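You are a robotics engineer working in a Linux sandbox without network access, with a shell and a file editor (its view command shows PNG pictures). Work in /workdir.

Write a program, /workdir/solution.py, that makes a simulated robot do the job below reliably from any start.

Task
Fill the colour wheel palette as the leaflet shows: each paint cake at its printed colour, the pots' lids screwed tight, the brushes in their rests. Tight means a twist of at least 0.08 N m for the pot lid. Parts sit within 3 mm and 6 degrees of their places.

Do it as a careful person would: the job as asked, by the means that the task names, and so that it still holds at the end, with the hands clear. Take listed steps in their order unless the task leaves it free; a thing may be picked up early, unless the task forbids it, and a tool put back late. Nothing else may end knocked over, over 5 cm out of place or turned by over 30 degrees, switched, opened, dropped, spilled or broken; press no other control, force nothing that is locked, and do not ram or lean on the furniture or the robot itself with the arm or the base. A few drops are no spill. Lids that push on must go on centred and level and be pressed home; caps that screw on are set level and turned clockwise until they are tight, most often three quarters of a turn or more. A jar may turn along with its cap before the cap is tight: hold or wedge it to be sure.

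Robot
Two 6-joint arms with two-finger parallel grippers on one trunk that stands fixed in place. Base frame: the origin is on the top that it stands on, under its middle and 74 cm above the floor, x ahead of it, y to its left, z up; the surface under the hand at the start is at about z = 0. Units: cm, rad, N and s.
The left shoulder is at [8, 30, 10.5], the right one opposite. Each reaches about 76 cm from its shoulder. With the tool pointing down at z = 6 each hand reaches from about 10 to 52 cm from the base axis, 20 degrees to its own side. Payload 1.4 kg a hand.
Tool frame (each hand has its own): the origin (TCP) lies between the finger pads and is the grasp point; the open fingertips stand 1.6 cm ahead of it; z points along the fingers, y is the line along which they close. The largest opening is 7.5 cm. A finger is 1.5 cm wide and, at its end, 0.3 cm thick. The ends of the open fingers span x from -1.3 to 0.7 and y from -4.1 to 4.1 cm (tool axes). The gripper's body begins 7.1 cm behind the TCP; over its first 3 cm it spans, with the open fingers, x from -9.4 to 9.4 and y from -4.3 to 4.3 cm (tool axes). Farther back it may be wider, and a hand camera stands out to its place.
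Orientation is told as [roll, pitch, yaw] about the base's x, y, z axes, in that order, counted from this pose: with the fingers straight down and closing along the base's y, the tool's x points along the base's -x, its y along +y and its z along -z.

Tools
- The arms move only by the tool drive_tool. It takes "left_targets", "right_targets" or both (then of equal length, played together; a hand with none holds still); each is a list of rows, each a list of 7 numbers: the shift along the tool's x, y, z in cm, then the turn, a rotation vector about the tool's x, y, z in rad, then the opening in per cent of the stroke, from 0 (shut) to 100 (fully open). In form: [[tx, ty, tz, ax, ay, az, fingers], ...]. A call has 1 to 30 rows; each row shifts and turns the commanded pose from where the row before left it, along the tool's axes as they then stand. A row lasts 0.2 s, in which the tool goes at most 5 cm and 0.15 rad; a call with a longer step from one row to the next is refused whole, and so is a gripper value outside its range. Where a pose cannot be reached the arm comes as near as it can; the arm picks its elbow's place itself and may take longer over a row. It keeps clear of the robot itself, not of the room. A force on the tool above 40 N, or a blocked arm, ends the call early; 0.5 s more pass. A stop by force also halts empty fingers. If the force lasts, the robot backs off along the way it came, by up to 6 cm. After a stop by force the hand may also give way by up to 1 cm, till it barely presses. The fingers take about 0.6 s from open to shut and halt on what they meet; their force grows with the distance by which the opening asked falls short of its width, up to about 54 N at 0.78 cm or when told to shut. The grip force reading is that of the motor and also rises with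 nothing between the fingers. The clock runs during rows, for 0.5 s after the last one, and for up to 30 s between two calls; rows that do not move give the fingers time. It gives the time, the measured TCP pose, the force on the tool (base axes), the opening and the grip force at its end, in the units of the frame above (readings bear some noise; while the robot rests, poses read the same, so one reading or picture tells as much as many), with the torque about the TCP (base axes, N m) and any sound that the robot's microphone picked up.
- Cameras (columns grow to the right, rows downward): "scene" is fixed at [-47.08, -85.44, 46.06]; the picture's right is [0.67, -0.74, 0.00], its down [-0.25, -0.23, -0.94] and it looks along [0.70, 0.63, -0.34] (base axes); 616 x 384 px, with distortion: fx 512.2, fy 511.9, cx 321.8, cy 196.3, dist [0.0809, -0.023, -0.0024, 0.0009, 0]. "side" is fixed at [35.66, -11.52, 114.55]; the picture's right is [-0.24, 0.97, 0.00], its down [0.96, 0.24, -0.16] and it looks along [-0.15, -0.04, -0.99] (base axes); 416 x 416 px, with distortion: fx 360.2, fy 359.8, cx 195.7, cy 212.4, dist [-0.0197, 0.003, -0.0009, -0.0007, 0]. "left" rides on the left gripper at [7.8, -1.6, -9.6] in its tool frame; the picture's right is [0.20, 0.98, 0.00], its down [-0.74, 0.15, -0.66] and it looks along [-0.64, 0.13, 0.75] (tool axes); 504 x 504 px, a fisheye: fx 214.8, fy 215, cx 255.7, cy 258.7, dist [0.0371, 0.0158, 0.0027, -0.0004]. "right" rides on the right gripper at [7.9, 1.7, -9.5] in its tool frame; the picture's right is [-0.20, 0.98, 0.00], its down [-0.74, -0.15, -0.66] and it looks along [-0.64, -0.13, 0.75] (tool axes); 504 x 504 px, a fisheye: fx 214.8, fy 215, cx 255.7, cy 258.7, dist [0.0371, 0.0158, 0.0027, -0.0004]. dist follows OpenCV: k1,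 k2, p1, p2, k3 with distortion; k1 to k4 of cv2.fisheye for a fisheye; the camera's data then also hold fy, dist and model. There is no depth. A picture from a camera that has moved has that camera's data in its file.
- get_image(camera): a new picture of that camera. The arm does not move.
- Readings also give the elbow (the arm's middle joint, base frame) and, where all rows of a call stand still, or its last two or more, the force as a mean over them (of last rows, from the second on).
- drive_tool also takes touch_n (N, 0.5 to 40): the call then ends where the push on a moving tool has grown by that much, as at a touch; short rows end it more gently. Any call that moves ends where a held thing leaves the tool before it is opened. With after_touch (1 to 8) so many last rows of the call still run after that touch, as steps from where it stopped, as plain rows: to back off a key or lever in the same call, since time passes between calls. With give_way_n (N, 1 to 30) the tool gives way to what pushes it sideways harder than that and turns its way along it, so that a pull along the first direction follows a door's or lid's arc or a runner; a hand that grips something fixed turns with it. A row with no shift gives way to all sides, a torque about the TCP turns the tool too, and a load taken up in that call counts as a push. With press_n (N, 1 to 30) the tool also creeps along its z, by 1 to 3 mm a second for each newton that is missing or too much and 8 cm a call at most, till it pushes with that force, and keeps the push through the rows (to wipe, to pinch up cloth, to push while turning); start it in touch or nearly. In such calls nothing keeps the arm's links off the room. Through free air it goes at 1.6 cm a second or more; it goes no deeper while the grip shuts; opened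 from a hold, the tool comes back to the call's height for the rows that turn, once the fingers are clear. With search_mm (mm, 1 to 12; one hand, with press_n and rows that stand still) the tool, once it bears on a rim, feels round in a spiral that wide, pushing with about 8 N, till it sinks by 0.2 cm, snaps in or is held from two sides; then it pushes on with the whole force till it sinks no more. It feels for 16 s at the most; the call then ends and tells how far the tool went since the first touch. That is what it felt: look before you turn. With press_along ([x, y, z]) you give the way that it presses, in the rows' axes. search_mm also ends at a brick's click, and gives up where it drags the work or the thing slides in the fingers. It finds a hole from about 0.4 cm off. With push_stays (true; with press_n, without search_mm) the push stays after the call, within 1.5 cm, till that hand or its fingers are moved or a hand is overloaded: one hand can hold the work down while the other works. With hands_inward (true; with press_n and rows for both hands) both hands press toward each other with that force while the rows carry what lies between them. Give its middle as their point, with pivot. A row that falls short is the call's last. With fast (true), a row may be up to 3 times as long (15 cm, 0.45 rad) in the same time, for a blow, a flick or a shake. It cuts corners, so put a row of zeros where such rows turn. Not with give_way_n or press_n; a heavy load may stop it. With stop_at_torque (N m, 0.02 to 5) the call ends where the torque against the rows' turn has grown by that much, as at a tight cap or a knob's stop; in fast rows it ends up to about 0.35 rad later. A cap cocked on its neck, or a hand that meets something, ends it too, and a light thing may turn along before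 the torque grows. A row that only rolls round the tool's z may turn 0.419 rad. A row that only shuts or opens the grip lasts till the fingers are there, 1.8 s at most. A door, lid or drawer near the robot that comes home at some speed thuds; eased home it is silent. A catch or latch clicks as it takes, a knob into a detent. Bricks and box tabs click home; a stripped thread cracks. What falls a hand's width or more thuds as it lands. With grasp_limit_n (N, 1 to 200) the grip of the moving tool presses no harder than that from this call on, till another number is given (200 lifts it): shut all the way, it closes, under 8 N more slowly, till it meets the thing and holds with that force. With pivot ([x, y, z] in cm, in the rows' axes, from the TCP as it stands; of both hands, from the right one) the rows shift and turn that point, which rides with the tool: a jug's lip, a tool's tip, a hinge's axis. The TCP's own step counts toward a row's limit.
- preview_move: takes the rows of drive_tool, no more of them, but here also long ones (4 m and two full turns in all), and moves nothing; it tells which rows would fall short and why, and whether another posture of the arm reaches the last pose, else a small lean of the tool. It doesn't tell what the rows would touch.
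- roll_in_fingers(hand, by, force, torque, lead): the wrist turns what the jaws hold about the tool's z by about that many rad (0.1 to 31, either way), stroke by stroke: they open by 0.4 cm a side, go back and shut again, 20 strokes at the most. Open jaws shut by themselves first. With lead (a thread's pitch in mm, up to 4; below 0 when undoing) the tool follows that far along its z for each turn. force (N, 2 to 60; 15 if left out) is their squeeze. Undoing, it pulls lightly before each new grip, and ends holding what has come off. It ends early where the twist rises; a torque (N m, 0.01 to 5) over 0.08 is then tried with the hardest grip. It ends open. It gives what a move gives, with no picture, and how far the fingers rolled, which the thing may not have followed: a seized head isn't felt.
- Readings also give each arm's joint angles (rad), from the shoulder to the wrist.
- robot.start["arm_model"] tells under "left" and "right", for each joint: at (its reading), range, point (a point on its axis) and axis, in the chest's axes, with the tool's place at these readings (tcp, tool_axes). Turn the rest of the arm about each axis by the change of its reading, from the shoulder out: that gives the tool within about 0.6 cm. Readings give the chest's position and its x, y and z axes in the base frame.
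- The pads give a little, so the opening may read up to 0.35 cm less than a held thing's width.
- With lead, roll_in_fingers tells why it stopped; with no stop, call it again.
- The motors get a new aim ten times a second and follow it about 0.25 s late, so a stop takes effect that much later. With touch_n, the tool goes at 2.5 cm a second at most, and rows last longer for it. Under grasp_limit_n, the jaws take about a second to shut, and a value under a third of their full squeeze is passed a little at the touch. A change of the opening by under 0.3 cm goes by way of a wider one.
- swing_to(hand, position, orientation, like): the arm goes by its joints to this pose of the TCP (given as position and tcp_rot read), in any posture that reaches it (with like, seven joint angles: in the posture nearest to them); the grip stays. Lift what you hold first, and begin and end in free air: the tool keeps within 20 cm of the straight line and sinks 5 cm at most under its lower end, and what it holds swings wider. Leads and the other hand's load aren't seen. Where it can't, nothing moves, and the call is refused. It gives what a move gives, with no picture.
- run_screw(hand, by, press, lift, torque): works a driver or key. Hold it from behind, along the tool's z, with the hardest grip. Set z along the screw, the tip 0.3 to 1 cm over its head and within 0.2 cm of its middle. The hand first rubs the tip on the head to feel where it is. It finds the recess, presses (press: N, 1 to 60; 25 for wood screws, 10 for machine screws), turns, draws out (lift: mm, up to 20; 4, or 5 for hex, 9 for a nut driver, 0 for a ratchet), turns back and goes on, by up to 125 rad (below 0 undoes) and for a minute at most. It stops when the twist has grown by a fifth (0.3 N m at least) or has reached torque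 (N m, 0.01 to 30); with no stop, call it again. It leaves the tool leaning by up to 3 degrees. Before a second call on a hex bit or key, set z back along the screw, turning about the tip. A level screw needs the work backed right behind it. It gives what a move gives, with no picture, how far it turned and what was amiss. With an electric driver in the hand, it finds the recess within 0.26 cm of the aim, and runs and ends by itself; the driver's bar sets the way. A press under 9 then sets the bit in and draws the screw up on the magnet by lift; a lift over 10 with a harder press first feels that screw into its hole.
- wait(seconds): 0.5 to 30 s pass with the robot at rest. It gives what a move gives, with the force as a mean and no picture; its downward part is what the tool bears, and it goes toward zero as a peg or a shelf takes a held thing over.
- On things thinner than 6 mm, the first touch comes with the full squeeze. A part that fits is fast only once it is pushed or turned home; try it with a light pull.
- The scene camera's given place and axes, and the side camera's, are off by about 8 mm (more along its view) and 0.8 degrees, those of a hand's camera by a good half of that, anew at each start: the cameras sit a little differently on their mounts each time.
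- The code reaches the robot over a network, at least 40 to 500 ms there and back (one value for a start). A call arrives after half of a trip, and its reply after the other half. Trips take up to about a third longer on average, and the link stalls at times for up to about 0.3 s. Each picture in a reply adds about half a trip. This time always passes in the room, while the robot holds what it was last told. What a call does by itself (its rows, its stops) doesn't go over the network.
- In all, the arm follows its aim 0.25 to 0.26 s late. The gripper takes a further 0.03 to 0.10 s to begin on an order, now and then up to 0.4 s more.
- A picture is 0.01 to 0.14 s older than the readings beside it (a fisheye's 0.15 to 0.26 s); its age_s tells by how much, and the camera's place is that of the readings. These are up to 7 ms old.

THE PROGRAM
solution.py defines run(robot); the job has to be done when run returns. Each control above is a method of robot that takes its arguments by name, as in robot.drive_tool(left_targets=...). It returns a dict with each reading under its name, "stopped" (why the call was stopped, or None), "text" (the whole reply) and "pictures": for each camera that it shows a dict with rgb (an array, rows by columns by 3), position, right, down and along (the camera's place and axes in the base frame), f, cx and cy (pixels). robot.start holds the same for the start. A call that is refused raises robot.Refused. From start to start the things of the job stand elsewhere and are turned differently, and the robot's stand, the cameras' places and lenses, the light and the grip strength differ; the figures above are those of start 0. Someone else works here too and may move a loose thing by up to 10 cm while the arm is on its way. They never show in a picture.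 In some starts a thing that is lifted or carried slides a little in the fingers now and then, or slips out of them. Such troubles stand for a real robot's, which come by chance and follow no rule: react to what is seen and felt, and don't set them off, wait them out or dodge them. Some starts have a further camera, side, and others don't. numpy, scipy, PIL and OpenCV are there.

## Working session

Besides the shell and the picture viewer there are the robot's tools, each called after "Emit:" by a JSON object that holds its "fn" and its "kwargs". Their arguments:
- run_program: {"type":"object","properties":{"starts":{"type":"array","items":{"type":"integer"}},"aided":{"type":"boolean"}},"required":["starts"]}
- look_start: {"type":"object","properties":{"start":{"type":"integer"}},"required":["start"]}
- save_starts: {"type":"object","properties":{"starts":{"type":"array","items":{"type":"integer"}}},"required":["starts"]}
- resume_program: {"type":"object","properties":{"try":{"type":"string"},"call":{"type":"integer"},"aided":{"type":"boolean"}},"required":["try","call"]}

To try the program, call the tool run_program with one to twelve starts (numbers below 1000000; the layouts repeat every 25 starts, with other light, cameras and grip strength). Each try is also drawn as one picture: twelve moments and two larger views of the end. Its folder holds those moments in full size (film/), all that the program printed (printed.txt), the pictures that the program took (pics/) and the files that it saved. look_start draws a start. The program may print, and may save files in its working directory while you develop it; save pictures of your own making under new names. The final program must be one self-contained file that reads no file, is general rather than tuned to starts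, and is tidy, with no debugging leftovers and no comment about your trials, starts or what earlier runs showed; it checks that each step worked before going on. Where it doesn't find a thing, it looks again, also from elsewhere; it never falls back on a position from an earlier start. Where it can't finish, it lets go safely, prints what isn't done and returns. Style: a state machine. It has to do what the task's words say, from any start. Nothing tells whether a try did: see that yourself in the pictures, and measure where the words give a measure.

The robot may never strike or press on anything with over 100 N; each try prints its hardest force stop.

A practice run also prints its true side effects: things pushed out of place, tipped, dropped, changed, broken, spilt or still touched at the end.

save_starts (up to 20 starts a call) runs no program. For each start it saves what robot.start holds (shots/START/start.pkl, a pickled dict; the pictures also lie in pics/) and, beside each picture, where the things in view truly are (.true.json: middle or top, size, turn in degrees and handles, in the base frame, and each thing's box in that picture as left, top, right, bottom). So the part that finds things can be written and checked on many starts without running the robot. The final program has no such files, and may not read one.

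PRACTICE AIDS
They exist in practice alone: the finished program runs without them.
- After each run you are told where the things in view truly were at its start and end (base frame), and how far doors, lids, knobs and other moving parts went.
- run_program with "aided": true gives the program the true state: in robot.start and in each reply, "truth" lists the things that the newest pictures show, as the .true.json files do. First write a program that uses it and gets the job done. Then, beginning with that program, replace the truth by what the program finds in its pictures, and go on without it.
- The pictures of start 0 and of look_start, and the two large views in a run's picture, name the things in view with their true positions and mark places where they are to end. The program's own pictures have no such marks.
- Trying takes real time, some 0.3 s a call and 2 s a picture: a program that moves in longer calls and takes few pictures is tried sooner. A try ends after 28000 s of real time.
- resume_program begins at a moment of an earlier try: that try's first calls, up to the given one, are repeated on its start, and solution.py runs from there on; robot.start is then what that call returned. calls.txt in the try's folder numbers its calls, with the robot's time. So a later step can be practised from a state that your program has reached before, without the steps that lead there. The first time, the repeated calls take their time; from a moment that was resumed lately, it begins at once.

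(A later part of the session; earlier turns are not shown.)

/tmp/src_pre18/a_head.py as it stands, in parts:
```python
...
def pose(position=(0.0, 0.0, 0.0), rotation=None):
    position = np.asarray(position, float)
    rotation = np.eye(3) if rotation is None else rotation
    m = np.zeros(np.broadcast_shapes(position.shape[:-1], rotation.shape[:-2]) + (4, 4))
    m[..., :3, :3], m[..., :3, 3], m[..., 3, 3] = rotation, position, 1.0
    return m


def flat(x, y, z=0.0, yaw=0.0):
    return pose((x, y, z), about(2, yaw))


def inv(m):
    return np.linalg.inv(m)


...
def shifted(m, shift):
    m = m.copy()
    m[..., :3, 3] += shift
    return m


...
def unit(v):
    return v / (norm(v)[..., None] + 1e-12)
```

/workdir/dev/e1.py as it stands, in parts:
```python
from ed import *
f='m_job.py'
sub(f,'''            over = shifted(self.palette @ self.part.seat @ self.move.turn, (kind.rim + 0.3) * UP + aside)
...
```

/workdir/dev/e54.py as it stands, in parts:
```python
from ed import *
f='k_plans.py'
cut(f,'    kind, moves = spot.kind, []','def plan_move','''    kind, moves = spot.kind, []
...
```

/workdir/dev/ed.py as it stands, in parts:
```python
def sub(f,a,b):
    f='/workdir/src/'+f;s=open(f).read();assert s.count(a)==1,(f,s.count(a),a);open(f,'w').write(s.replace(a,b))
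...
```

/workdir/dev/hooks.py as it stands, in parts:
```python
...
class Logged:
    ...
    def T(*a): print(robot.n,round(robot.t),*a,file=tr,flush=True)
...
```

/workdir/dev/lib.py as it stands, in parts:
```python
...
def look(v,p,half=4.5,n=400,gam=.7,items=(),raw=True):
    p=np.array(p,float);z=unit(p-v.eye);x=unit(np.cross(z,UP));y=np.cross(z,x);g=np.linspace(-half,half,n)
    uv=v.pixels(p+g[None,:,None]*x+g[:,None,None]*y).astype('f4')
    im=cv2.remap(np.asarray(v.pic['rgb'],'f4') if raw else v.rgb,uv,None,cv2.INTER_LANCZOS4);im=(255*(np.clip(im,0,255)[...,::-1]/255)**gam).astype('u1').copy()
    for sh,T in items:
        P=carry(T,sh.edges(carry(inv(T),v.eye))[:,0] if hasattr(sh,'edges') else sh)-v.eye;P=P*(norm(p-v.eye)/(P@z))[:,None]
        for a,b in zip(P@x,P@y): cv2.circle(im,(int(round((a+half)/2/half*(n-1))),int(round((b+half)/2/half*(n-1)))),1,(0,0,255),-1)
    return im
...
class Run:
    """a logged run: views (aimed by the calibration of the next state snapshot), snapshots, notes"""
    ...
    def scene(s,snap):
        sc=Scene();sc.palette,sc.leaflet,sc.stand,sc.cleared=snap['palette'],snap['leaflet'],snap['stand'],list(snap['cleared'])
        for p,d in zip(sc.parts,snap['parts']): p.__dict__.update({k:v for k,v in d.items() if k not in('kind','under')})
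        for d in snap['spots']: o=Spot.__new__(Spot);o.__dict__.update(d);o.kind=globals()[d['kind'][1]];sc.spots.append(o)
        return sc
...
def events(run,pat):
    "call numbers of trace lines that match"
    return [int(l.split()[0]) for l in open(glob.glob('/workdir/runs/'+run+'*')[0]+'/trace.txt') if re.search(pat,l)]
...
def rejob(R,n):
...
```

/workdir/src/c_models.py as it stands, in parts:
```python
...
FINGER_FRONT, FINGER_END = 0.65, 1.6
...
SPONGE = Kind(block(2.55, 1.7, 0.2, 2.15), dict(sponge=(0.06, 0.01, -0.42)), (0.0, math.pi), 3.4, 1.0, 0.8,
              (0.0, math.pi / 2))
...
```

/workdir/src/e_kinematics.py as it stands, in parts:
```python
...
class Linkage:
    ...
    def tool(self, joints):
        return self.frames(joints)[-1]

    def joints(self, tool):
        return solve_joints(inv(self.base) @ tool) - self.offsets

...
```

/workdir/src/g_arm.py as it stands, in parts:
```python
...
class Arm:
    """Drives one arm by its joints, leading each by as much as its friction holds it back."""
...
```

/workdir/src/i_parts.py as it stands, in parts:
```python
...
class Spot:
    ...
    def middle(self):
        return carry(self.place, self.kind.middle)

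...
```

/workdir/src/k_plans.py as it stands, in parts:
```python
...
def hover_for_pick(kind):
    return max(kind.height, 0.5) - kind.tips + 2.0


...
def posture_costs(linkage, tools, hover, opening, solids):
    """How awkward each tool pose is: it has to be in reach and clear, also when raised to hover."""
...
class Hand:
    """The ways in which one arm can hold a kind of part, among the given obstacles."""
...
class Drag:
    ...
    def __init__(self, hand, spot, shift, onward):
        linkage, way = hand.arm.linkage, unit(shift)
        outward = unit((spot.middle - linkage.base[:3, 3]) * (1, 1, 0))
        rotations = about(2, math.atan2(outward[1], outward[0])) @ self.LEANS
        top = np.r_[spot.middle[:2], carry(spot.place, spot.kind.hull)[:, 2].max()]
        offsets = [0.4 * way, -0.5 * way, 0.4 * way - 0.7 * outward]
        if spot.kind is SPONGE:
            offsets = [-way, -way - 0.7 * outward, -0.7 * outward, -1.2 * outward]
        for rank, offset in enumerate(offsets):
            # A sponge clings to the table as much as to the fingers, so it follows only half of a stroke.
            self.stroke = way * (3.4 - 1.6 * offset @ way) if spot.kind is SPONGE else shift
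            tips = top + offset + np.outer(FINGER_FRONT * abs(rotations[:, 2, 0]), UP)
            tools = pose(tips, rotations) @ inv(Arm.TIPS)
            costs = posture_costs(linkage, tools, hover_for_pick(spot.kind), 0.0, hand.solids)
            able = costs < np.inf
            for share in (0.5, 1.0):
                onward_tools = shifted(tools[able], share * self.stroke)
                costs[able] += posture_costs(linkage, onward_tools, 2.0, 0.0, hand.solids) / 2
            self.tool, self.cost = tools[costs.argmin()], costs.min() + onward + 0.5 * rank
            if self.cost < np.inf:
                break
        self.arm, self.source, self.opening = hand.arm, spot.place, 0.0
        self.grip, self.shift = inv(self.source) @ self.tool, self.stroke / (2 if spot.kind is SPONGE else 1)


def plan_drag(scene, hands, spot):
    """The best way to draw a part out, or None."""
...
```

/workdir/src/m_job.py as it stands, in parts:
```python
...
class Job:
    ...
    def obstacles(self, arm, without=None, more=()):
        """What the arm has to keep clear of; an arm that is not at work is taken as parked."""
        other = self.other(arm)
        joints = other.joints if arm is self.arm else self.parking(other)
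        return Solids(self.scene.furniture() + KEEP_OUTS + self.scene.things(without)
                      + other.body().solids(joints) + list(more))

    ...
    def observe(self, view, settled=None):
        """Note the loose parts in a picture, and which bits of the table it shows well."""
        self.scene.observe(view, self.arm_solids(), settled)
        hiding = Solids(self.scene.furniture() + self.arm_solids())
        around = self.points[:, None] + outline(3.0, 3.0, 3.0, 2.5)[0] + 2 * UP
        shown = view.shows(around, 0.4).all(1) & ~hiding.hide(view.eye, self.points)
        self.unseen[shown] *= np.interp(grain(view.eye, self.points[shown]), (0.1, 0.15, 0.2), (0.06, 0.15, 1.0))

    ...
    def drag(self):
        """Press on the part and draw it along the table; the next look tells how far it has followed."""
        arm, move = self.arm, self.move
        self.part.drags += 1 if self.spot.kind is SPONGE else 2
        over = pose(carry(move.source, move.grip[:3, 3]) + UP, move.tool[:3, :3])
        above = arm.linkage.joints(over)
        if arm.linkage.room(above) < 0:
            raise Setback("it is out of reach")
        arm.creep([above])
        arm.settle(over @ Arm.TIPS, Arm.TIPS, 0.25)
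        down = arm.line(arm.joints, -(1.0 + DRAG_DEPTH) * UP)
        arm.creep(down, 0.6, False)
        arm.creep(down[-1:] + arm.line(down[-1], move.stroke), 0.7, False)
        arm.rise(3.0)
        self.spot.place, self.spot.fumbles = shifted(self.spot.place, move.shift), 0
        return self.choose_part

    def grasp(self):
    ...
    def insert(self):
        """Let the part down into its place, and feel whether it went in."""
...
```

```bash
cd /workdir/dev && python - <<'E'
from ed import *
sub('k_plans.py',"""        offsets = [0.4 * way, -0.5 * way, 0.4 * way - 0.7 * outward]
        if spot.kind is SPONGE:
            offsets = [-way, -way - 0.7 * outward, -0.7 * outward, -1.2 * outward]
        for rank, offset in enumerate(offsets):
""","""        touches = [(offset, 0.0) for offset in (0.4 * way, -0.5 * way, 0.4 * way - 0.7 * outward)]
        if spot.kind is SPONGE:
            touches = [(offset, 0.0) for offset in (-way, -way - 0.7 * outward, -0.7 * outward, -1.2 * outward)]
        elif way @ outward < -0.6:
            # Fingers that reach past the far rim hook the part, where on its top they may slide off.
            touches.insert(0, (spot.kind.width / 2 * unit(outward - way), 1.2))
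        for rank, (offset, beyond) in enumerate(touches):
""")
sub('k_plans.py',"""            tools = pose(tips, rotations) @ inv(Arm.TIPS)
            costs = posture_costs(linkage, tools, hover_for_pick(spot.kind), 0.0, hand.solids)
""","""            tools = pose(tips, rotations) @ flat(0, 0, beyond - FINGER_END)
            costs = posture_costs(linkage, tools, hover_for_pick(spot.kind), 0.0, hand.solids)
            costs[beyond * (rotations[:, :, 2] @ outward - 0.45) < 0] = np.inf
""")
sub('k_plans.py',"self.tool, self.cost = tools[costs.argmin()], costs.min() + onward + 0.5 * rank","self.tool, self.cost = tools[costs.argmin()], costs.min() + onward + 0.5 * rank - 4.0 * beyond")
sub('m_job.py',"""        self.spot.place, self.spot.fumbles = shifted(self.spot.place, move.shift), 0
        return self.choose_part
""","""        self.spot.place, self.spot.fumbles, self.spot.trust = shifted(self.spot.place, move.shift), 0, 0.6
        self.observe(arm.look())
        return self.choose_part
""")
sub('m_job.py','"""Press on the part and draw it along the table; the next look tells how far it has followed."""','"""Press on the part, draw it along the table and see how far it has followed."""')
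E
cat > t87.py <<'E'
from lib import *
for name,ns in (('023_start311',(190,221,245)),('023_start336',(246,261)),('019_start161',(623,)),('020_start186',(642,)),('021_start315',(None,))):
  R=Run(name)
  for n in ns:
    if n is None: n=events(name,'   drag')[0]
    s=[s for s in R.states if s['n']==n and s['name']=='reach'][-1];R.states,keep=[s]+R.states,R.states
    job=rejob(R,n);R.states=keep;sp=job.scene.spots[s['snap']['spot_i']];hands=[Hand(a,sp.kind,job.obstacles(a,sp)) for a in job.arms.values()]
    t=time.time();d=plan_drag(job.scene,hands,sp);T=d.tool@Arm.TIPS
    print(name,n,sp.middle.round(1),'tip',(T[:3,3]-sp.middle).round(1),'z',T[:3,2].round(2),'x',T[:3,0].round(2),d.shift.round(1),round(d.cost,1),d.arm.linkage.joints(d.tool).round(2),round(time.time()-t))
E
python t87.py
```

```text
023_start311 190 [ 76.6 -32.2   0.8] tip [3.1 0.5 0.5] z [ 0.89 -0.03 -0.45] x [-0.2   0.87 -0.45] [-6.7 -4.4  0. ] 2.9 [-0.09  1.25  0.72  0.1  -0.05  1.05] 1
023_start311 221 [ 75.9 -32.9   0.8] tip [3.1 0.5 0.5] z [ 0.89 -0.04 -0.45] x [-0.19  0.87 -0.45] [-6.7 -4.4  0. ] 1.9 [-0.1   1.21  0.82  0.06 -0.05  1.05] 1
023_start311 245 [ 75.3 -33.2   0.8] tip [-0.4 -0.2  1.2] z [ 0.83 -0.04 -0.56] x [-0.46  0.52 -0.72] [-3.2 -1.3  0. ] 11.6 [-0.09  1.07  0.9   0.23 -0.04  0.53] 1
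023_start336 246 [ 76.7 -32.6   0.8] tip [3.1 0.5 0.5] z [ 0.89 -0.03 -0.45] x [-0.2   0.87 -0.45] [-7.9 -5.3  0. ] 2.7 [-0.09  1.27  0.69  0.12 -0.05  1.05] 1
023_start336 261 [ 74.5 -33.7   0.8] tip [3.1 0.5 0.5] z [ 0.89 -0.05 -0.45] x [-0.18  0.88 -0.45] [-4.2 -2.8  0. ] 1.0 [-0.11  1.13  0.98 -0.02 -0.05  1.05] 1
019_start161 623 [ 77.1 -32.6   0.8] tip [3.1 0.5 0.5] z [ 0.89 -0.03 -0.45] x [-0.2   0.87 -0.45] [-6.7 -4.4  0. ] -5.0 [-0.09  1.3   0.63  0.15 -0.05  1.05] 2
020_start186 642 [ 76.6 -32.7   0.8] tip [3.1 0.5 0.5] z [ 0.89 -0.03 -0.45] x [-0.2   0.87 -0.45] [-6.7 -4.4  0. ] -6.1 [-0.09  1.26  0.71  0.11 -0.05  1.05] 1
021_start315 79 [  4.  -41.9   0.9] tip [ 0.  -0.4  1.2] z [ 0.32  0.38 -0.87] x [0.87 0.25 0.43] [-0.  -3.5  0. ] 2.4 [-2.05  0.13  2.24  1.18 -0.04  0.67] 4
```

```bash
cd /workdir; ls; ls runs | tail; cat build.sh; wc -l src/*.py; awk 'length>120' src/*.py | head
```

```text
build.sh
dev
pics
runs
shots
solution.py
src
start0
v
022_start316
022_start320
022_start340
022_start352
023_start300
023_start302
023_start309
023_start311
023_start329
023_start336
#!/bin/sh
cd /workdir; cat src/[a-z]_*.py > solution.py
[ "$1" = dev ] && cat dev/hooks.py >> solution.py
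python -c "import ast;ast.parse(open('/workdir/solution.py').read())"; wc -l solution.py
   101 src/a_head.py
   162 src/b_shapes.py
   173 src/c_models.py
   210 src/d_vision.py
   142 src/e_kinematics.py
   176 src/f_paths.py
   217 src/g_arm.py
   103 src/h_finding.py
   239 src/i_parts.py
   151 src/i_z_fallen.py
    93 src/j_scene.py
   222 src/k_plans.py
   742 src/m_job.py
  2731 total
```

```bash
cd /workdir; cat src/m_job.py
```

```text
# ------------------------------------------------------------------ the job

GRIP_FORCE, LID_FORCE = 38.0, 28.0
FREE_TWIST, TIGHT_TWIST, THREAD_TURN, THREAD_DEPTH = 0.14, 0.25, 3 * math.pi, 0.45
FEELERS, BRUSH_PLAY, SURE_MERIT = (0.0, 0.15, -0.15, 0.3, -0.3), 0.22, 0.44
DRAG_DEPTH, AWKWARD, MOST_DRAGS = 1.2, 14.0, 12
MOST_SETBACKS, MOST_TROUBLES, MOST_STEPS, MOST_LOOKS = 14, 60, 1000, 24


class Job:
    """A state machine: each state does one step, checks it and gives the next state."""

    def __init__(self, robot):
        self.robot = robot
        self.arms = {side: Arm(robot, side) for side in SIDES}
        self.outlooks = {side: outlooks(side) for side in SIDES}
        self.scene = Scene()
        self.arm = self.arms["right"]
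        self.views, self.sightings, self.moves, self.witnesses = [], [], [], []
        self.part = self.spot = self.move = self.posture = self.taken = None
        self.palette = self.points = self.unseen = self.missed = self.stage = None
        self.looks = self.troubles = self.steps = self.misses = self.mishaps = self.inspections = 0
        self.palette_lost = False

    def run(self):
        state = self.find_palette
        while state is not None and self.troubles < MOST_TROUBLES + 10:
            self.steps += 1
            try:
                state = state()
            except (Setback, self.robot.Refused, ValueError, LookupError) as trouble:
                print("%s: %s" % (self.part.name if self.part else "looking round", trouble))
                self.troubles += 6 if self.points is None else 1
                self.mishaps += 1
                if self.part:
                    self.part.setbacks += 1
                state = self.recover
        if self.arm.kind is not None:
            self.let_go()
        undone = [part.name for part in self.scene.parts if not part.seated]
        print("not done: " + ", ".join(undone) if undone else "the palette is filled")

    def worn_out(self):
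        return self.troubles >= MOST_TROUBLES or self.steps >= MOST_STEPS

    # -- helpers

    def other(self, arm):
        return next(other for other in self.arms.values() if other is not arm)

    def obstacles(self, arm, without=None, more=()):
        """What the arm has to keep clear of; an arm that is not at work is taken as parked."""
        other = self.other(arm)
        joints = other.joints if arm is self.arm else self.parking(other)
        return Solids(self.scene.furniture() + KEEP_OUTS + self.scene.things(without)
                      + other.body().solids(joints) + list(more))

    def parking(self, arm):
        outward = -SIDES[arm.side]
        postures = np.array([solve_joints(pose(about(2, swing) @ (17.0, 0, 14.0), about(2, swing) @ TOOL_DOWN))
                             for swing in outward * np.array([1.0, 0.7, 0.4, 0.1, -0.2, -0.5])])
        gaps = arm.body().clearance(postures, Solids(self.scene.furniture()[len(FIXTURES):]))
        return postures[np.argmax(np.minimum(gaps, 1.5))]

    def use(self, arm):
        """Put an arm to work, with the other one parked."""
        if arm is not self.arm:
            self.go(self.parking(self.arm))
            self.arm = arm

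    def go(self, joints):
        self.posture = joints
        self.arm.travel(joints, self.obstacles(self.arm))

    def look_from(self, arm, joints):
        self.use(arm)
        if arm.kind is None:
            arm.open_to(FULL_OPENING)
        self.go(joints)
        return arm.look()

    def clear_outlooks(self, arm):
        joints = self.outlooks[arm.side]
        gaps = Body(arm.linkage, FULL_OPENING).clearance(joints, self.obstacles(arm, more=[LOW_THINGS]))
        return joints[(gaps > 1.8) & (arm.linkage.dislike(joints) < 0.5)]

    def look_at(self, points, before=()):
        """Take a sharp picture of some points, from another side than the pictures before; the palette may show too."""
        choices = []
        for arm in self.arms.values() if self.arm.kind is None else [self.arm]:
            joints = self.clear_outlooks(arm)
            marks = carry(self.scene.palette, PALETTE.lines[::30, 0])
            sharp, marked = [np.interp(sharpness(arm.linkage, joints, some), (0.06, limit), (1.0, 0.0)).mean(1)
                             for some, limit in ((points, 0.18), (marks, 0.3))]
            rays = unit((arm.linkage.tool(joints) @ arm.linkage.mount)[:, :3, 3] - points.mean(0))
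            apart = np.min([np.ones(len(rays))] + [norm(rays - unit(eye - points.mean(0))) for eye in before], 0)
            gains = sharp * apart * (0.3 + np.minimum(marked, 0.4)) / (6 + abs(joints - arm.joints).max(1))
            choices.append((gains.max() * (1.0 if arm is self.arm else 0.5), arm, joints[gains.argmax()]))
        return self.look_from(*max(choices, key=lambda choice: choice[0])[1:])

    def look_over(self, points, wanted):
        """Take the picture that shows most of what is wanted of some points; also gives how well each shows."""
        choices = []
        for arm in self.arms.values():
            joints = self.clear_outlooks(arm)
            seen = np.interp(sharpness(arm.linkage, joints, points), (0.1, 0.15, 0.18), (1.0, 0.7, 0.0))
            gains = seen @ wanted / (3 + abs(joints - arm.joints).max(1)) * (1.0 if arm is self.arm else 0.4)
            choices.append((gains.max(), arm, joints[gains.argmax()], seen[gains.argmax()]))
        _, arm, joints, seen = max(choices, key=lambda choice: choice[0])
        return self.look_from(arm, joints), seen

    def arm_solids(self):
        other = self.other(self.arm)
        return other.body().solids(other.joints) + self.arm.body().solids(self.arm.joints)[:len(Body.UPPER)]

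    def observe(self, view, settled=None):
        """Note the loose parts in a picture, and which bits of the table it shows well."""
        self.scene.observe(view, self.arm_solids(), settled)
        hiding = Solids(self.scene.furniture() + self.arm_solids())
        around = self.points[:, None] + outline(3.0, 3.0, 3.0, 2.5)[0] + 2 * UP
        shown = view.shows(around, 0.4).all(1) & ~hiding.hide(view.eye, self.points)
        self.unseen[shown] *= np.interp(grain(view.eye, self.points[shown]), (0.1, 0.15, 0.2), (0.06, 0.15, 1.0))

    def see_palette(self, view, load=()):
        """The palette's pose as this very picture shows it, or None."""
        def blockers(place):
            return Solids(self.scene.seated(palette=place) + FIXTURES + list(load))

        fit = follow_palette(view, self.scene.palette, blockers(self.scene.palette))
        if fit is None:
            return None
        if norm(between(self.scene.palette, fit.place)[:3]) > 0.5:
            fit = fit_shape(view, PALETTE, fit.place, PALETTE_SLACK, blockers(fit.place), 3.0)
        self.scene.palette = level(fit.place, 0.0)
        return fit.place

    def witness(self, view, load=()):
        """Keep a picture of the palette, seen in the palette's own frame."""
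        place = self.see_palette(view, load)
        if place is not None:
            self.witnesses.append(view.moved(inv(place)))
        return place

    # -- states: getting to know the table

    def find_palette(self):
        self.stage = self.find_palette
        for radius, pitch in ((24.0, 0.2), (19.0, 0.05), (25.0, 0.45)):
            for swing in (0.5, 0.15, 0.85, -0.3):
                tool = pose(about(2, swing) @ (radius, 0, 15.0), about(2, swing) @ about(1, -pitch) @ TOOL_DOWN)
                self.views.append(self.look_from(self.arm, solve_joints(tool)))
                fit = search_palette(self.views[-1])
                if fit is not None:
                    self.scene.palette = level(fit.place, 0.0)
                    return self.calibrate
        raise Setback("the palette is nowhere to be seen")

    def calibrate(self):
        """Learn one arm's errors from pictures of the palette in several postures."""
        self.stage = self.calibrate
        arm = self.arms["left" if self.arms["right"].calibrated else "right"]
        joints = self.clear_outlooks(arm)
        points = carry(self.scene.palette, PALETTE.lines[::12, 0])
        seen = (sharpness(arm.linkage, joints, points) < 0.2).mean(1)
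        joints = joints[np.argsort(-seen)[:min(150, max(30, (seen > 0.6).sum()))]]
        linkages, tried, good = {side: arm.linkage for side, arm in self.arms.items()}, [], []
        while len(good) < 5:
            if len(tried) > 14:
                raise Setback("the %s camera does not make out the palette" % arm.side)
            apart = norm((joints[:, None] - np.array(tried or [arm.joints])) * (1, 1, 1, 1, 1, 0.4)).min(1)
            tried.append(joints[np.argmax(apart * bool(tried) - 0.25 * abs(joints - arm.joints).max(1))])
            self.views.append(self.look_from(arm, tried[-1]))
            fit = follow_palette(self.views[-1], self.scene.palette)
            if fit is not None:
                good.append(self.views[-1])
                self.sightings.append(Sighting(self.views[-1], fit.place))
                _, self.scene.palette = calibrate(linkages, self.sightings, self.scene.palette, self.moves)
        for view in good:
            view.aim(arm.linkage)
        arm.linkage.lens = find_lens(good, arm.linkage.lens)
        arm.calibrated = True
        _, self.scene.palette = explain(linkages, self.sightings, self.scene.palette, self.moves)
        for view in self.views:
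            view.aim(linkages[view.side])
        return self.find_leaflet if arm.side == "right" else self.take_stock

    def find_leaflet(self):
        """Find the leaflet, which the arms must not touch."""
        self.stage = self.find_leaflet
        for farthest in (4.0, 14.0, 14.0, 14.0):
            self.scene.leaflet = search_leaflet(self.views, self.scene.palette, farthest)
            if self.scene.leaflet is not None:
                break
            joints = self.clear_outlooks(self.arm)
            points = carry(behind_palette(self.scene.palette) @ flat(0, 5.0), LEAFLET.lines[::6, 0]) * (1, 1, 0.3)
            seen = (sharpness(self.arm.linkage, joints, points) < 0.35).mean(1)
            fresh = np.min([norm(joints - view.joints) for view in self.views], 0) > 0.5
            self.views.append(self.look_from(self.arm, joints[np.argmax(seen * fresh)]))
        return self.calibrate

    def take_stock(self):
        self.stage = self.choose_part
        self.points, self.missed = self.scene.table_points(), self.scene.palette[:3, 3]
        self.unseen = np.exp(-(norm(self.points - self.scene.palette[:3, 3]) / 45.0) ** 2)
        self.unseen[carry(inv(self.scene.wall()), self.points)[:, 1] < -80] *= 0.02
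        for view in self.views:
            self.observe(view)
        return self.choose_part

    def search(self):
        """Take one more look at the table, where least has been seen of it."""
        self.looks += 1
        view, seen = self.look_over(self.points, self.unseen)
        self.unseen *= 1 - 0.6 * seen
        self.observe(view)
        return self.choose_part

    def miss_near(self, point):
        """Something is not where it was: the table round there has to be looked over again."""
        self.unseen = np.maximum(self.unseen, 3 * np.exp(-(norm(self.points - point) / 13.0) ** 2))
        self.looks, self.missed = min(self.looks, 12), point

    def forget_spot(self):
        """Have the present part looked for anew."""
        self.scene.spots = [spot for spot in self.scene.spots if spot is not self.spot]
        if self.spot.fallen:
            self.part.lost = self.spot.middle
        else:
            self.miss_near(self.spot.middle)

    # -- states: finding a part that fell

    def hunt(self, view):
        """Make a picture ready for the search; all other parts are taken as known."""
        scene, kind, place = self.scene, self.part.kind, self.witness(view)
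        things = scene.seated() + [item for spot in scene.whereabouts().values() for item in spot.solids()]
        stand = [] if scene.stand is None else BRUSH_STAND.solids_at(scene.stand)
        view = view if place is None else view.moved(scene.palette @ inv(place))
        return Hunt(view, kind, kind.colours[self.part.name], Solids(PALETTE.solids_at(scene.palette) + stand + things),
                    Solids(scene.surroundings() + things + self.arm_solids()))

    def seek(self):
        """Look outward from where a part was last known; what may be it is looked at from other sides too."""
        part, suspects, self.witnesses = self.part, [], []
        points = np.r_[self.points, spread_round(self.scene.palette, x=(16, 4), y=(12, 4))[:, :3, 3] + 2 * UP]
        wanted = np.exp(-(norm(points - part.lost) / 9) ** 2) + 0.05 * np.exp(-(norm(points - part.lost) / 30) ** 2)
        for _ in range(8):
            view, seen = self.look_over(points, wanted)
            wanted *= 1 - 0.8 * seen
            for suspect in self.hunt(view).suspects(part.lost)[:2]:
                middle = carry(suspect.place, part.kind.middle)
                known = [other for other in suspects if norm(carry(other.place, part.kind.middle) - middle) < 2.5]
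                if suspect.score > max([0.3] + [other.score + 0.25 for other in known]):
                    suspects.append(self.confirm(suspect, view))
                    if suspect.score > 0.6:
                        return self.take_note(suspect.place)
        best = max(suspects, key=lambda suspect: suspect.score, default=None)
        if best is not None and best.score > 0.35:
            return self.take_note(best.place)
        self.miss_near(part.lost)
        part.lost, part.turned, part.setbacks = None, 0.0, part.setbacks + 3
        raise Setback("it is nowhere to be found")

    def confirm(self, suspect, view):
        eyes, kind = [view.eye], self.part.kind
        while len(eyes) < 3 and suspect.score > 0.3:
            hunt = self.hunt(self.look_at(carry(suspect.place, kind.hull[::5]), eyes))
            eyes.append(hunt.view.eye)
            if hunt.table is not None:
                suspect.add(hunt, carry(suspect.place, kind.middle))
        if self.at_home(suspect.place) and kind is not LID:
            fit, askew, _ = self.examine(self.part)
            if askew is None and fit.merit < SURE_MERIT:
                suspect.score *= 0.6
        return suspect

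    def at_home(self, place):
        off = (place - self.scene.palette @ self.part.seat)[:2, 3]
        return norm(off) < 1.0 and (self.part.kind is BRUSH or tilt_of(place) < 0.3)

    def take_note(self, place):
        """A lost part is found: in its own place, standing on the table, or lying in some other way."""
        scene, part, kind = self.scene, self.part, self.part.kind
        spot = Spot(kind, place, np.array(kind.colours[part.name]), 0.05, True)
        others = scene.whereabouts().values()
        scene.spots = [other for other in scene.spots if other in others or not other.overlaps(spot)]
        part.lost, seat, home = None, scene.palette @ part.seat, self.at_home(place)
< truncated lines 290-440 >
...es(self.scene, self.spot, [arm.tool[:3, 3], arm.linkage.base[:3, 3]], 16)
        if arm.kind is BRUSH and not self.spot.fallen and self.mishaps < 5:
            places = [self.spot.place]
        for hand in (hand, Hand(arm, arm.kind, hand.solids)) * (self.mishaps < 7):
            costs = np.array([hand.put_costs(place) + 0.1 * k for k, place in enumerate(places)])
            if np.isfinite(costs).any():
                k, grip, way = np.unravel_index(costs.argmin(), costs.shape)
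                move.goal, move.grip = places[k] @ arm.kind.turns[way], hand.grips[grip]
                return self.carry
        place = arm.tool @ arm.hold
        move.goal = shifted(place, -self.scene.fall(carry(place, arm.kind.hull)) * UP)
        return self.set_down

    def see_load(self, view):
        """See how the part sits in the fingers; tells whether it is made out there."""
        fit, swung = fit_held(view, self.arm.kind, self.taken, self.move.way)
        if fit.share > 0.45:
            self.arm.hold = inv(view.tool) @ fit.place
            if swung or norm(between(self.taken, self.arm.hold)[:3]) > 0.6:
                self.taken = self.arm.hold
        return fit.share > 0.45

    def align(self):
        """Bring the part just over its place, by pictures that show both.

        After a miss it feels for the place along the line of sight, which a picture tells worst.
        """
        arm, kind = self.arm, self.arm.kind
        for attempt in range(8):
            view = arm.look()
            if not self.see_load(view):
                self.mishaps += 1
                raise Setback("it is not to be made out between the fingers")
            place = view.tool @ arm.hold
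            self.palette = self.see_palette(view, kind.shape.solids_at(place))
            if self.palette is None:
                self.palette_lost = True
                raise Setback("the palette is not to be made out")
            if (abs(between(inv(self.move.grip), arm.hold)) > (0.9, 0.9, 0.55, 0.2, 0.2, 0.2)).any():
                return self.rethink
            aside = unit((view.eye - place[:3, 3]) * (1, 1, 0)) * FEELERS[self.misses]
            gap = 0.45 if kind is LID else 0.3
            over = shifted(self.palette @ self.part.seat @ self.move.turn, (kind.rim + gap) * UP + aside)
            joints = arm.linkage.joints(over @ inv(arm.hold))
            if arm.linkage.room(joints) < 0.02:
                raise Setback("its place is out of reach")
            over = shifted(over, -self.sinking(joints, gap + 0.03)[1] * (1, 1, 0))
            off = between(over, place)
            if norm(off[:2]) > 2.0:
                return self.rethink
            miss = norm(off[:2]) + (0.0 if kind.round else 1.5 * abs(off[5]))
            ease = 0.01 * attempt + 0.06 * max(attempt - 5, 0)
            if miss < 0.085 + ease and abs(off[2]) < 0.24 + ease / 2 and norm(off[3:5]) < 0.05 + 0.4 * ease:
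                return self.insert
            if abs(off[2]) > 0.4 or norm(off[3:]) > 0.06:
                arm.creep([joints])
            arm.settle(over, arm.hold, 0.06, kind.twist)
        raise Setback("it does not come to rest over its place")

    def sinking(self, joints, depth):
        """Joints for lowering the held part by the shoulder alone, and the shift that the part makes."""
        linkage, shoulder = self.arm.linkage, np.eye(6)[1]
        rate = ((linkage.tool(joints + 0.01 * shoulder) - linkage.tool(joints)) @ self.arm.hold)[:3, 3] / 0.01
        return joints - shoulder * depth / rate[2], -rate * depth / rate[2]

    def insert(self):
        """Let the part down into its place, and feel whether it went in."""
        arm, kind = self.arm, self.arm.kind
        seat = self.palette @ self.part.seat

        def height():
            return (inv(seat) @ arm.tool @ arm.hold)[2, 3]

        for depth in (0.6, 0.9):
            arm.creep([self.sinking(arm.joints, height() - kind.rim + depth)[0]], 0.4, False)
            if height() < kind.rim - (0.22 if kind is LID else 0.4):
                break
        else:
            self.misses += 1
            if self.misses == len(FEELERS):
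                raise Setback("it does not go into its place")
            arm.rise(1.0)
            return self.align
        if kind is LID:
            return self.screw
        if height() > 0.3:
            arm.creep(arm.line(arm.joints, (seat - arm.tool @ arm.hold)[:3, 3] - 0.05 * UP), 0.4, False)
        return self.centre if kind is BRUSH else self.release

    def centre(self):
        """Slide a brush along its rests till it lies midway on them."""
        arm = self.arm
        for attempt in range(6):
            view = arm.look()
            held = self.see_load(view)
            palette = self.see_palette(view, BRUSH.shape.solids_at(view.tool @ arm.hold))
            if palette is None or not held:
                break
            seat = palette @ self.part.seat @ self.move.turn
            off = between(seat, view.tool @ arm.hold)[0]
            if abs(off) < 0.08 + 0.02 * attempt or abs(off) > 1.5:
                break
            arm.settle(shifted(seat, 0.2 * UP), arm.hold, 0.06, 1.0, 2)
        return self.release

    def let_go(self):
        arm = self.arm
        kind, arm.kind = arm.kind, None
        arm.spread(arm.opening + PUT_ROOM + 0.15)
        arm.rise(hover_for_pick(kind))

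    def release(self):
        self.let_go()
        self.part.seated, self.witnesses = True, []
        return self.check

    def set_down(self):
        """Put the part on a free place of the table."""
        arm, kind, goal = self.arm, self.arm.kind, self.move.goal
        self.see_load(arm.look())
        above = arm.linkage.joints(shifted(goal @ inv(arm.hold), 0.8 * UP))
        if arm.linkage.room(above) < 0 or self.mishaps > 4:
            above = arm.joints
        lowest = carry(np.array([arm.linkage.tool(above) @ arm.hold, goal]), kind.hull)[..., 2].min(1)
        if self.mishaps < 9:
            arm.creep([above] + arm.line(above, (lowest[1] - lowest[0] - 0.15) * UP), 0.6, False)
        place = arm.tool @ arm.hold
        if kind is BRUSH or tilt_of(place) < 0.6 and lowest[1] < 0.5:
            self.spot.place = flat(*place[:2, 3], goal[2, 3] * (kind is BRUSH), yaw_of(goal))
            self.spot.fallen = abs(self.spot.place[2, 3] - kind.usual) > 0.3
            self.scene.spots.append(self.spot)
        else:
            self.part.lost, self.part.setbacks = place[:3, 3], self.part.setbacks + 1
        self.let_go()
        return self.inspect if self.mishaps > 2 or self.misses == len(FEELERS) else self.choose_part

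    def examine(self, part):
        """Fit a part in its place to the pictures of the palette; in doubt, also as it would lie askew."""
        seat = part.seat[:3, 3] + part.kind.height * UP
        views = [view for view in self.witnesses if view.shows(seat) and grain(view.eye, seat) < 0.16]
        blockers = Solids(self.scene.seated(part, np.eye(4)) + PALETTE.solids * (part.kind is not BRUSH))
        if not views:
            return Fit(part.seat), None, 0
        fit = fit_seated(views, part.kind, part.seat, blockers)
        if part.kind is BRUSH and fit.share > 0.5 and norm(between(part.seat, fit.place)[[0, 5]]) > BRUSH_PLAY:
            return Fit(part.seat), Fit(level(fit.place, REST_HEIGHT)) if len(views) > 1 else None, len(views)
        if fit.merit > 0.53 or len(views) < 2:
            return fit, None, len(views)
        askew = fit_askew(views, part.kind, part.seat, blockers)
        off = between(part.seat, askew.place)
        apart = norm(off[3:5]) > 0.1 or norm(off[:3]) > 0.45
        return fit, askew if apart and askew.merit > max(fit.merit + 0.1, 0.4) else None, len(views)

    def unseat(self, part, askew):
        """Note that a part does not sit in its place; one that has caught on the rim is to be taken up again."""
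        part.seated = False
        if askew is None:
            part.lost = carry(self.scene.palette, part.seat[:3, 3])
        else:
            self.scene.spots.append(Spot(part.kind, self.scene.palette @ askew.place,
                                         np.array(part.kind.colours[part.name]), 0.05, True))

    def check(self):
        """See that the part sits in its place; in doubt, look from other sides too."""
        part, eyes = self.part, []
        for _ in range(4):
            seat = self.scene.palette @ part.seat
            view = self.look_at(carry(seat, part.kind.hull[::5]), eyes) if eyes else self.arm.look()
            eyes.append(view.eye)
            self.witness(view, part.kind.shape.solids_at(seat))
            fit, askew, count = self.examine(part)
            if fit.merit > 0.53 or count >= 2 and (askew is not None or fit.share > 0.55):
                break
        if askew is not None or count >= 2 and fit.share < 0.4:
            self.unseat(part, askew)
            raise Setback("it does not sit in its place")
        for lid in self.scene.parts:
            if lid.under is part:
                lid.seat[:2, 3] = (part.seat + fit.place)[:2, 3] / 2
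        for arm in self.arms.values():
            arm.linkage.shunned = []
        return self.choose_part

    def screw(self):
        """Turn the lid clockwise till it takes a firm twist at the end of its thread."""
        part = self.part
        self.arm.shut(LID_FORCE)
        self.turn_lid(-1, 2.2 * THREAD_TURN)
        tight = self.arm.twist >= TIGHT_TWIST
        if tight and part.turned > 0.5 * THREAD_TURN:
            return self.release
        if tight:
            self.turn_lid(1, part.turned + 1.0)
        part.turned = 0.0
        raise Setback("it jams on the thread" if tight else "it does not take the thread")

    def turn_lid(self, way, most, step=0.1):
        """Turn the lid, stroke by stroke, till it is tight or has gone so far."""
        arm, part, before = self.arm, self.part, self.part.turned
        lid = flat(*(self.palette @ self.part.seat)[:3, 3], yaw_of(arm.tool @ arm.hold))

        def lid_at(steps, above):
            height = max(THREAD_DEPTH * (1 - part.turned / THREAD_TURN), 0.0) + above
            return lid @ pose(height * UP, about(2, way * step * steps))

        def postures(steps, above=-0.2):
            return arm.linkage.joints(lid_at(steps, above) @ inv(arm.hold))

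        def roll_to(goal, pace, above=-0.2):
            for _ in range(4):
                here = way * wrapped(yaw_of(arm.tool @ arm.hold) - yaw_of(lid)) / step
                path = postures(np.linspace(here, goal, math.ceil(abs(goal - here) / 2) + 2)[1:], above)
                try:
                    return arm.drive(arm.rows_through(list(path[np.isfinite(path).all(1)]), pace))
                except Setback:
                    continue

        def take_anew(steps):
            for _ in range(3):
                arm.spread(LID.width + 2.0)
                arm.hold = arm.hold @ flat(0, 0, (inv(arm.hold) @ Arm.TIPS)[2, 3] - LID.tips - 0.05)
                roll_to(steps, 2.5, 0.5)
                roll_to(steps, 1.2, -0.1)
                arm.settle(lid_at(steps, -0.1), arm.hold, 0.35)
                arm.shut(LID_FORCE)
                if arm.holds():
                    return
            raise Setback("it has come off the pot")

        around, raised = postures(np.arange(-25, 26)), postures(np.arange(-25, 26), 0.5)
        gaps = Body(arm.linkage, LID.width + 2.0).clearance(np.nan_to_num(around), self.obstacles(arm))
        free = (arm.linkage.room(around) > 0.08) & (arm.linkage.room(raised) > 0.03) & (gaps > min(0.3, gaps[25] - 0.1))
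        first, last = -np.r_[free[24::-1], False].argmin(), np.r_[free[26:], False].argmin()
        if last - first < 4:
            raise Setback("the hand has no room to turn it")
        at, twist = 0, 0.0
        while abs(part.turned - before) < most:
            if at == last:
                take_anew(first)
                at = first
            # A long stroke on a tight lid would lever the pot out of its socket.
            stride = 1 if twist > FREE_TWIST else np.clip(round((THREAD_TURN - 0.3 - part.turned) / step), 2, 6)
            stride = min(stride if way < 0 else 6, last - at)
            at, part.turned = at + stride, part.turned - way * stride * step
            roll_to(at, 1.2)
            if way < 0 and (arm.twist >= 1.3 * TIGHT_TWIST or min(twist, arm.twist) >= TIGHT_TWIST):
                break
            twist = arm.twist

    def recover(self):
        """Back off from a trouble, and see what is left in the fingers."""
        arm = self.arm
        if self.posture is not None and np.isfinite(self.posture).all():
            arm.linkage.shunned.append(self.posture)
        self.posture = None
        arm.rise(1.0 if arm.holds() else 2.0)
        if arm.kind is not None and not arm.holds():
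            arm.kind, self.part.lost = None, arm.tool[:3, 3] * (1, 1, 0)
        if self.palette_lost:
            return self.regain_palette
        if arm.holds():
            return self.rethink
        return self.finish if self.worn_out() else self.stage

    def regain_palette(self):
        """Look for the palette from farther off."""
        self.palette_lost, eyes = False, []
        for _ in range(4):
            view = self.look_at(carry(self.scene.palette @ flat(*WHEEL), outline(9.0, 9.0, 9.0, 4.0)[0]), eyes)
            eyes.append(view.eye)
            if self.see_palette(view) is not None:
                break
        return self.stage if self.arm.kind is None else self.rethink

    def inspect(self):
        """Look over the whole palette once more, each part from two sides."""
        arm, parts, self.witnesses = self.arm, [part for part in self.scene.parts if part.seated], []
        if not parts:
            return self.choose_part
        tops = carry(self.scene.palette, [part.seat[:3, 3] + part.kind.height * UP for part in parts])
        wanted, joints = np.ones(len(parts)), self.clear_outlooks(arm)
        seen = np.interp(sharpness(arm.linkage, joints, tops), (0.08, 0.15), (1.0, 0.0))
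        for _ in range(4):
            best = np.argmax(seen @ wanted - 0.3 * abs(joints - arm.joints).max(1))
            wanted *= 1 - 0.6 * seen[best]
            self.witness(self.look_from(arm, joints[best]))
            seen[norm((joints - joints[best]) * JOINT_WEIGHTS) < 16] = 0.0
        for part in parts:
            if part.kind is not LID and not any(lid.seated and lid.under is part for lid in parts):
                fit, askew, count = self.examine(part)
                if askew is not None or count >= 2 and fit.share < min(0.35, fit.count / 20):
                    print("%s: it is no longer in its place" % part.name)
                    self.unseat(part, askew)
        return self.finish if all(part.seated for part in self.scene.parts) else self.choose_part

    def finish(self):
        self.part, self.stage = None, self.finish
        self.go(self.parking(self.arm))
        return None


def run(robot):
    Job(robot).run()
```

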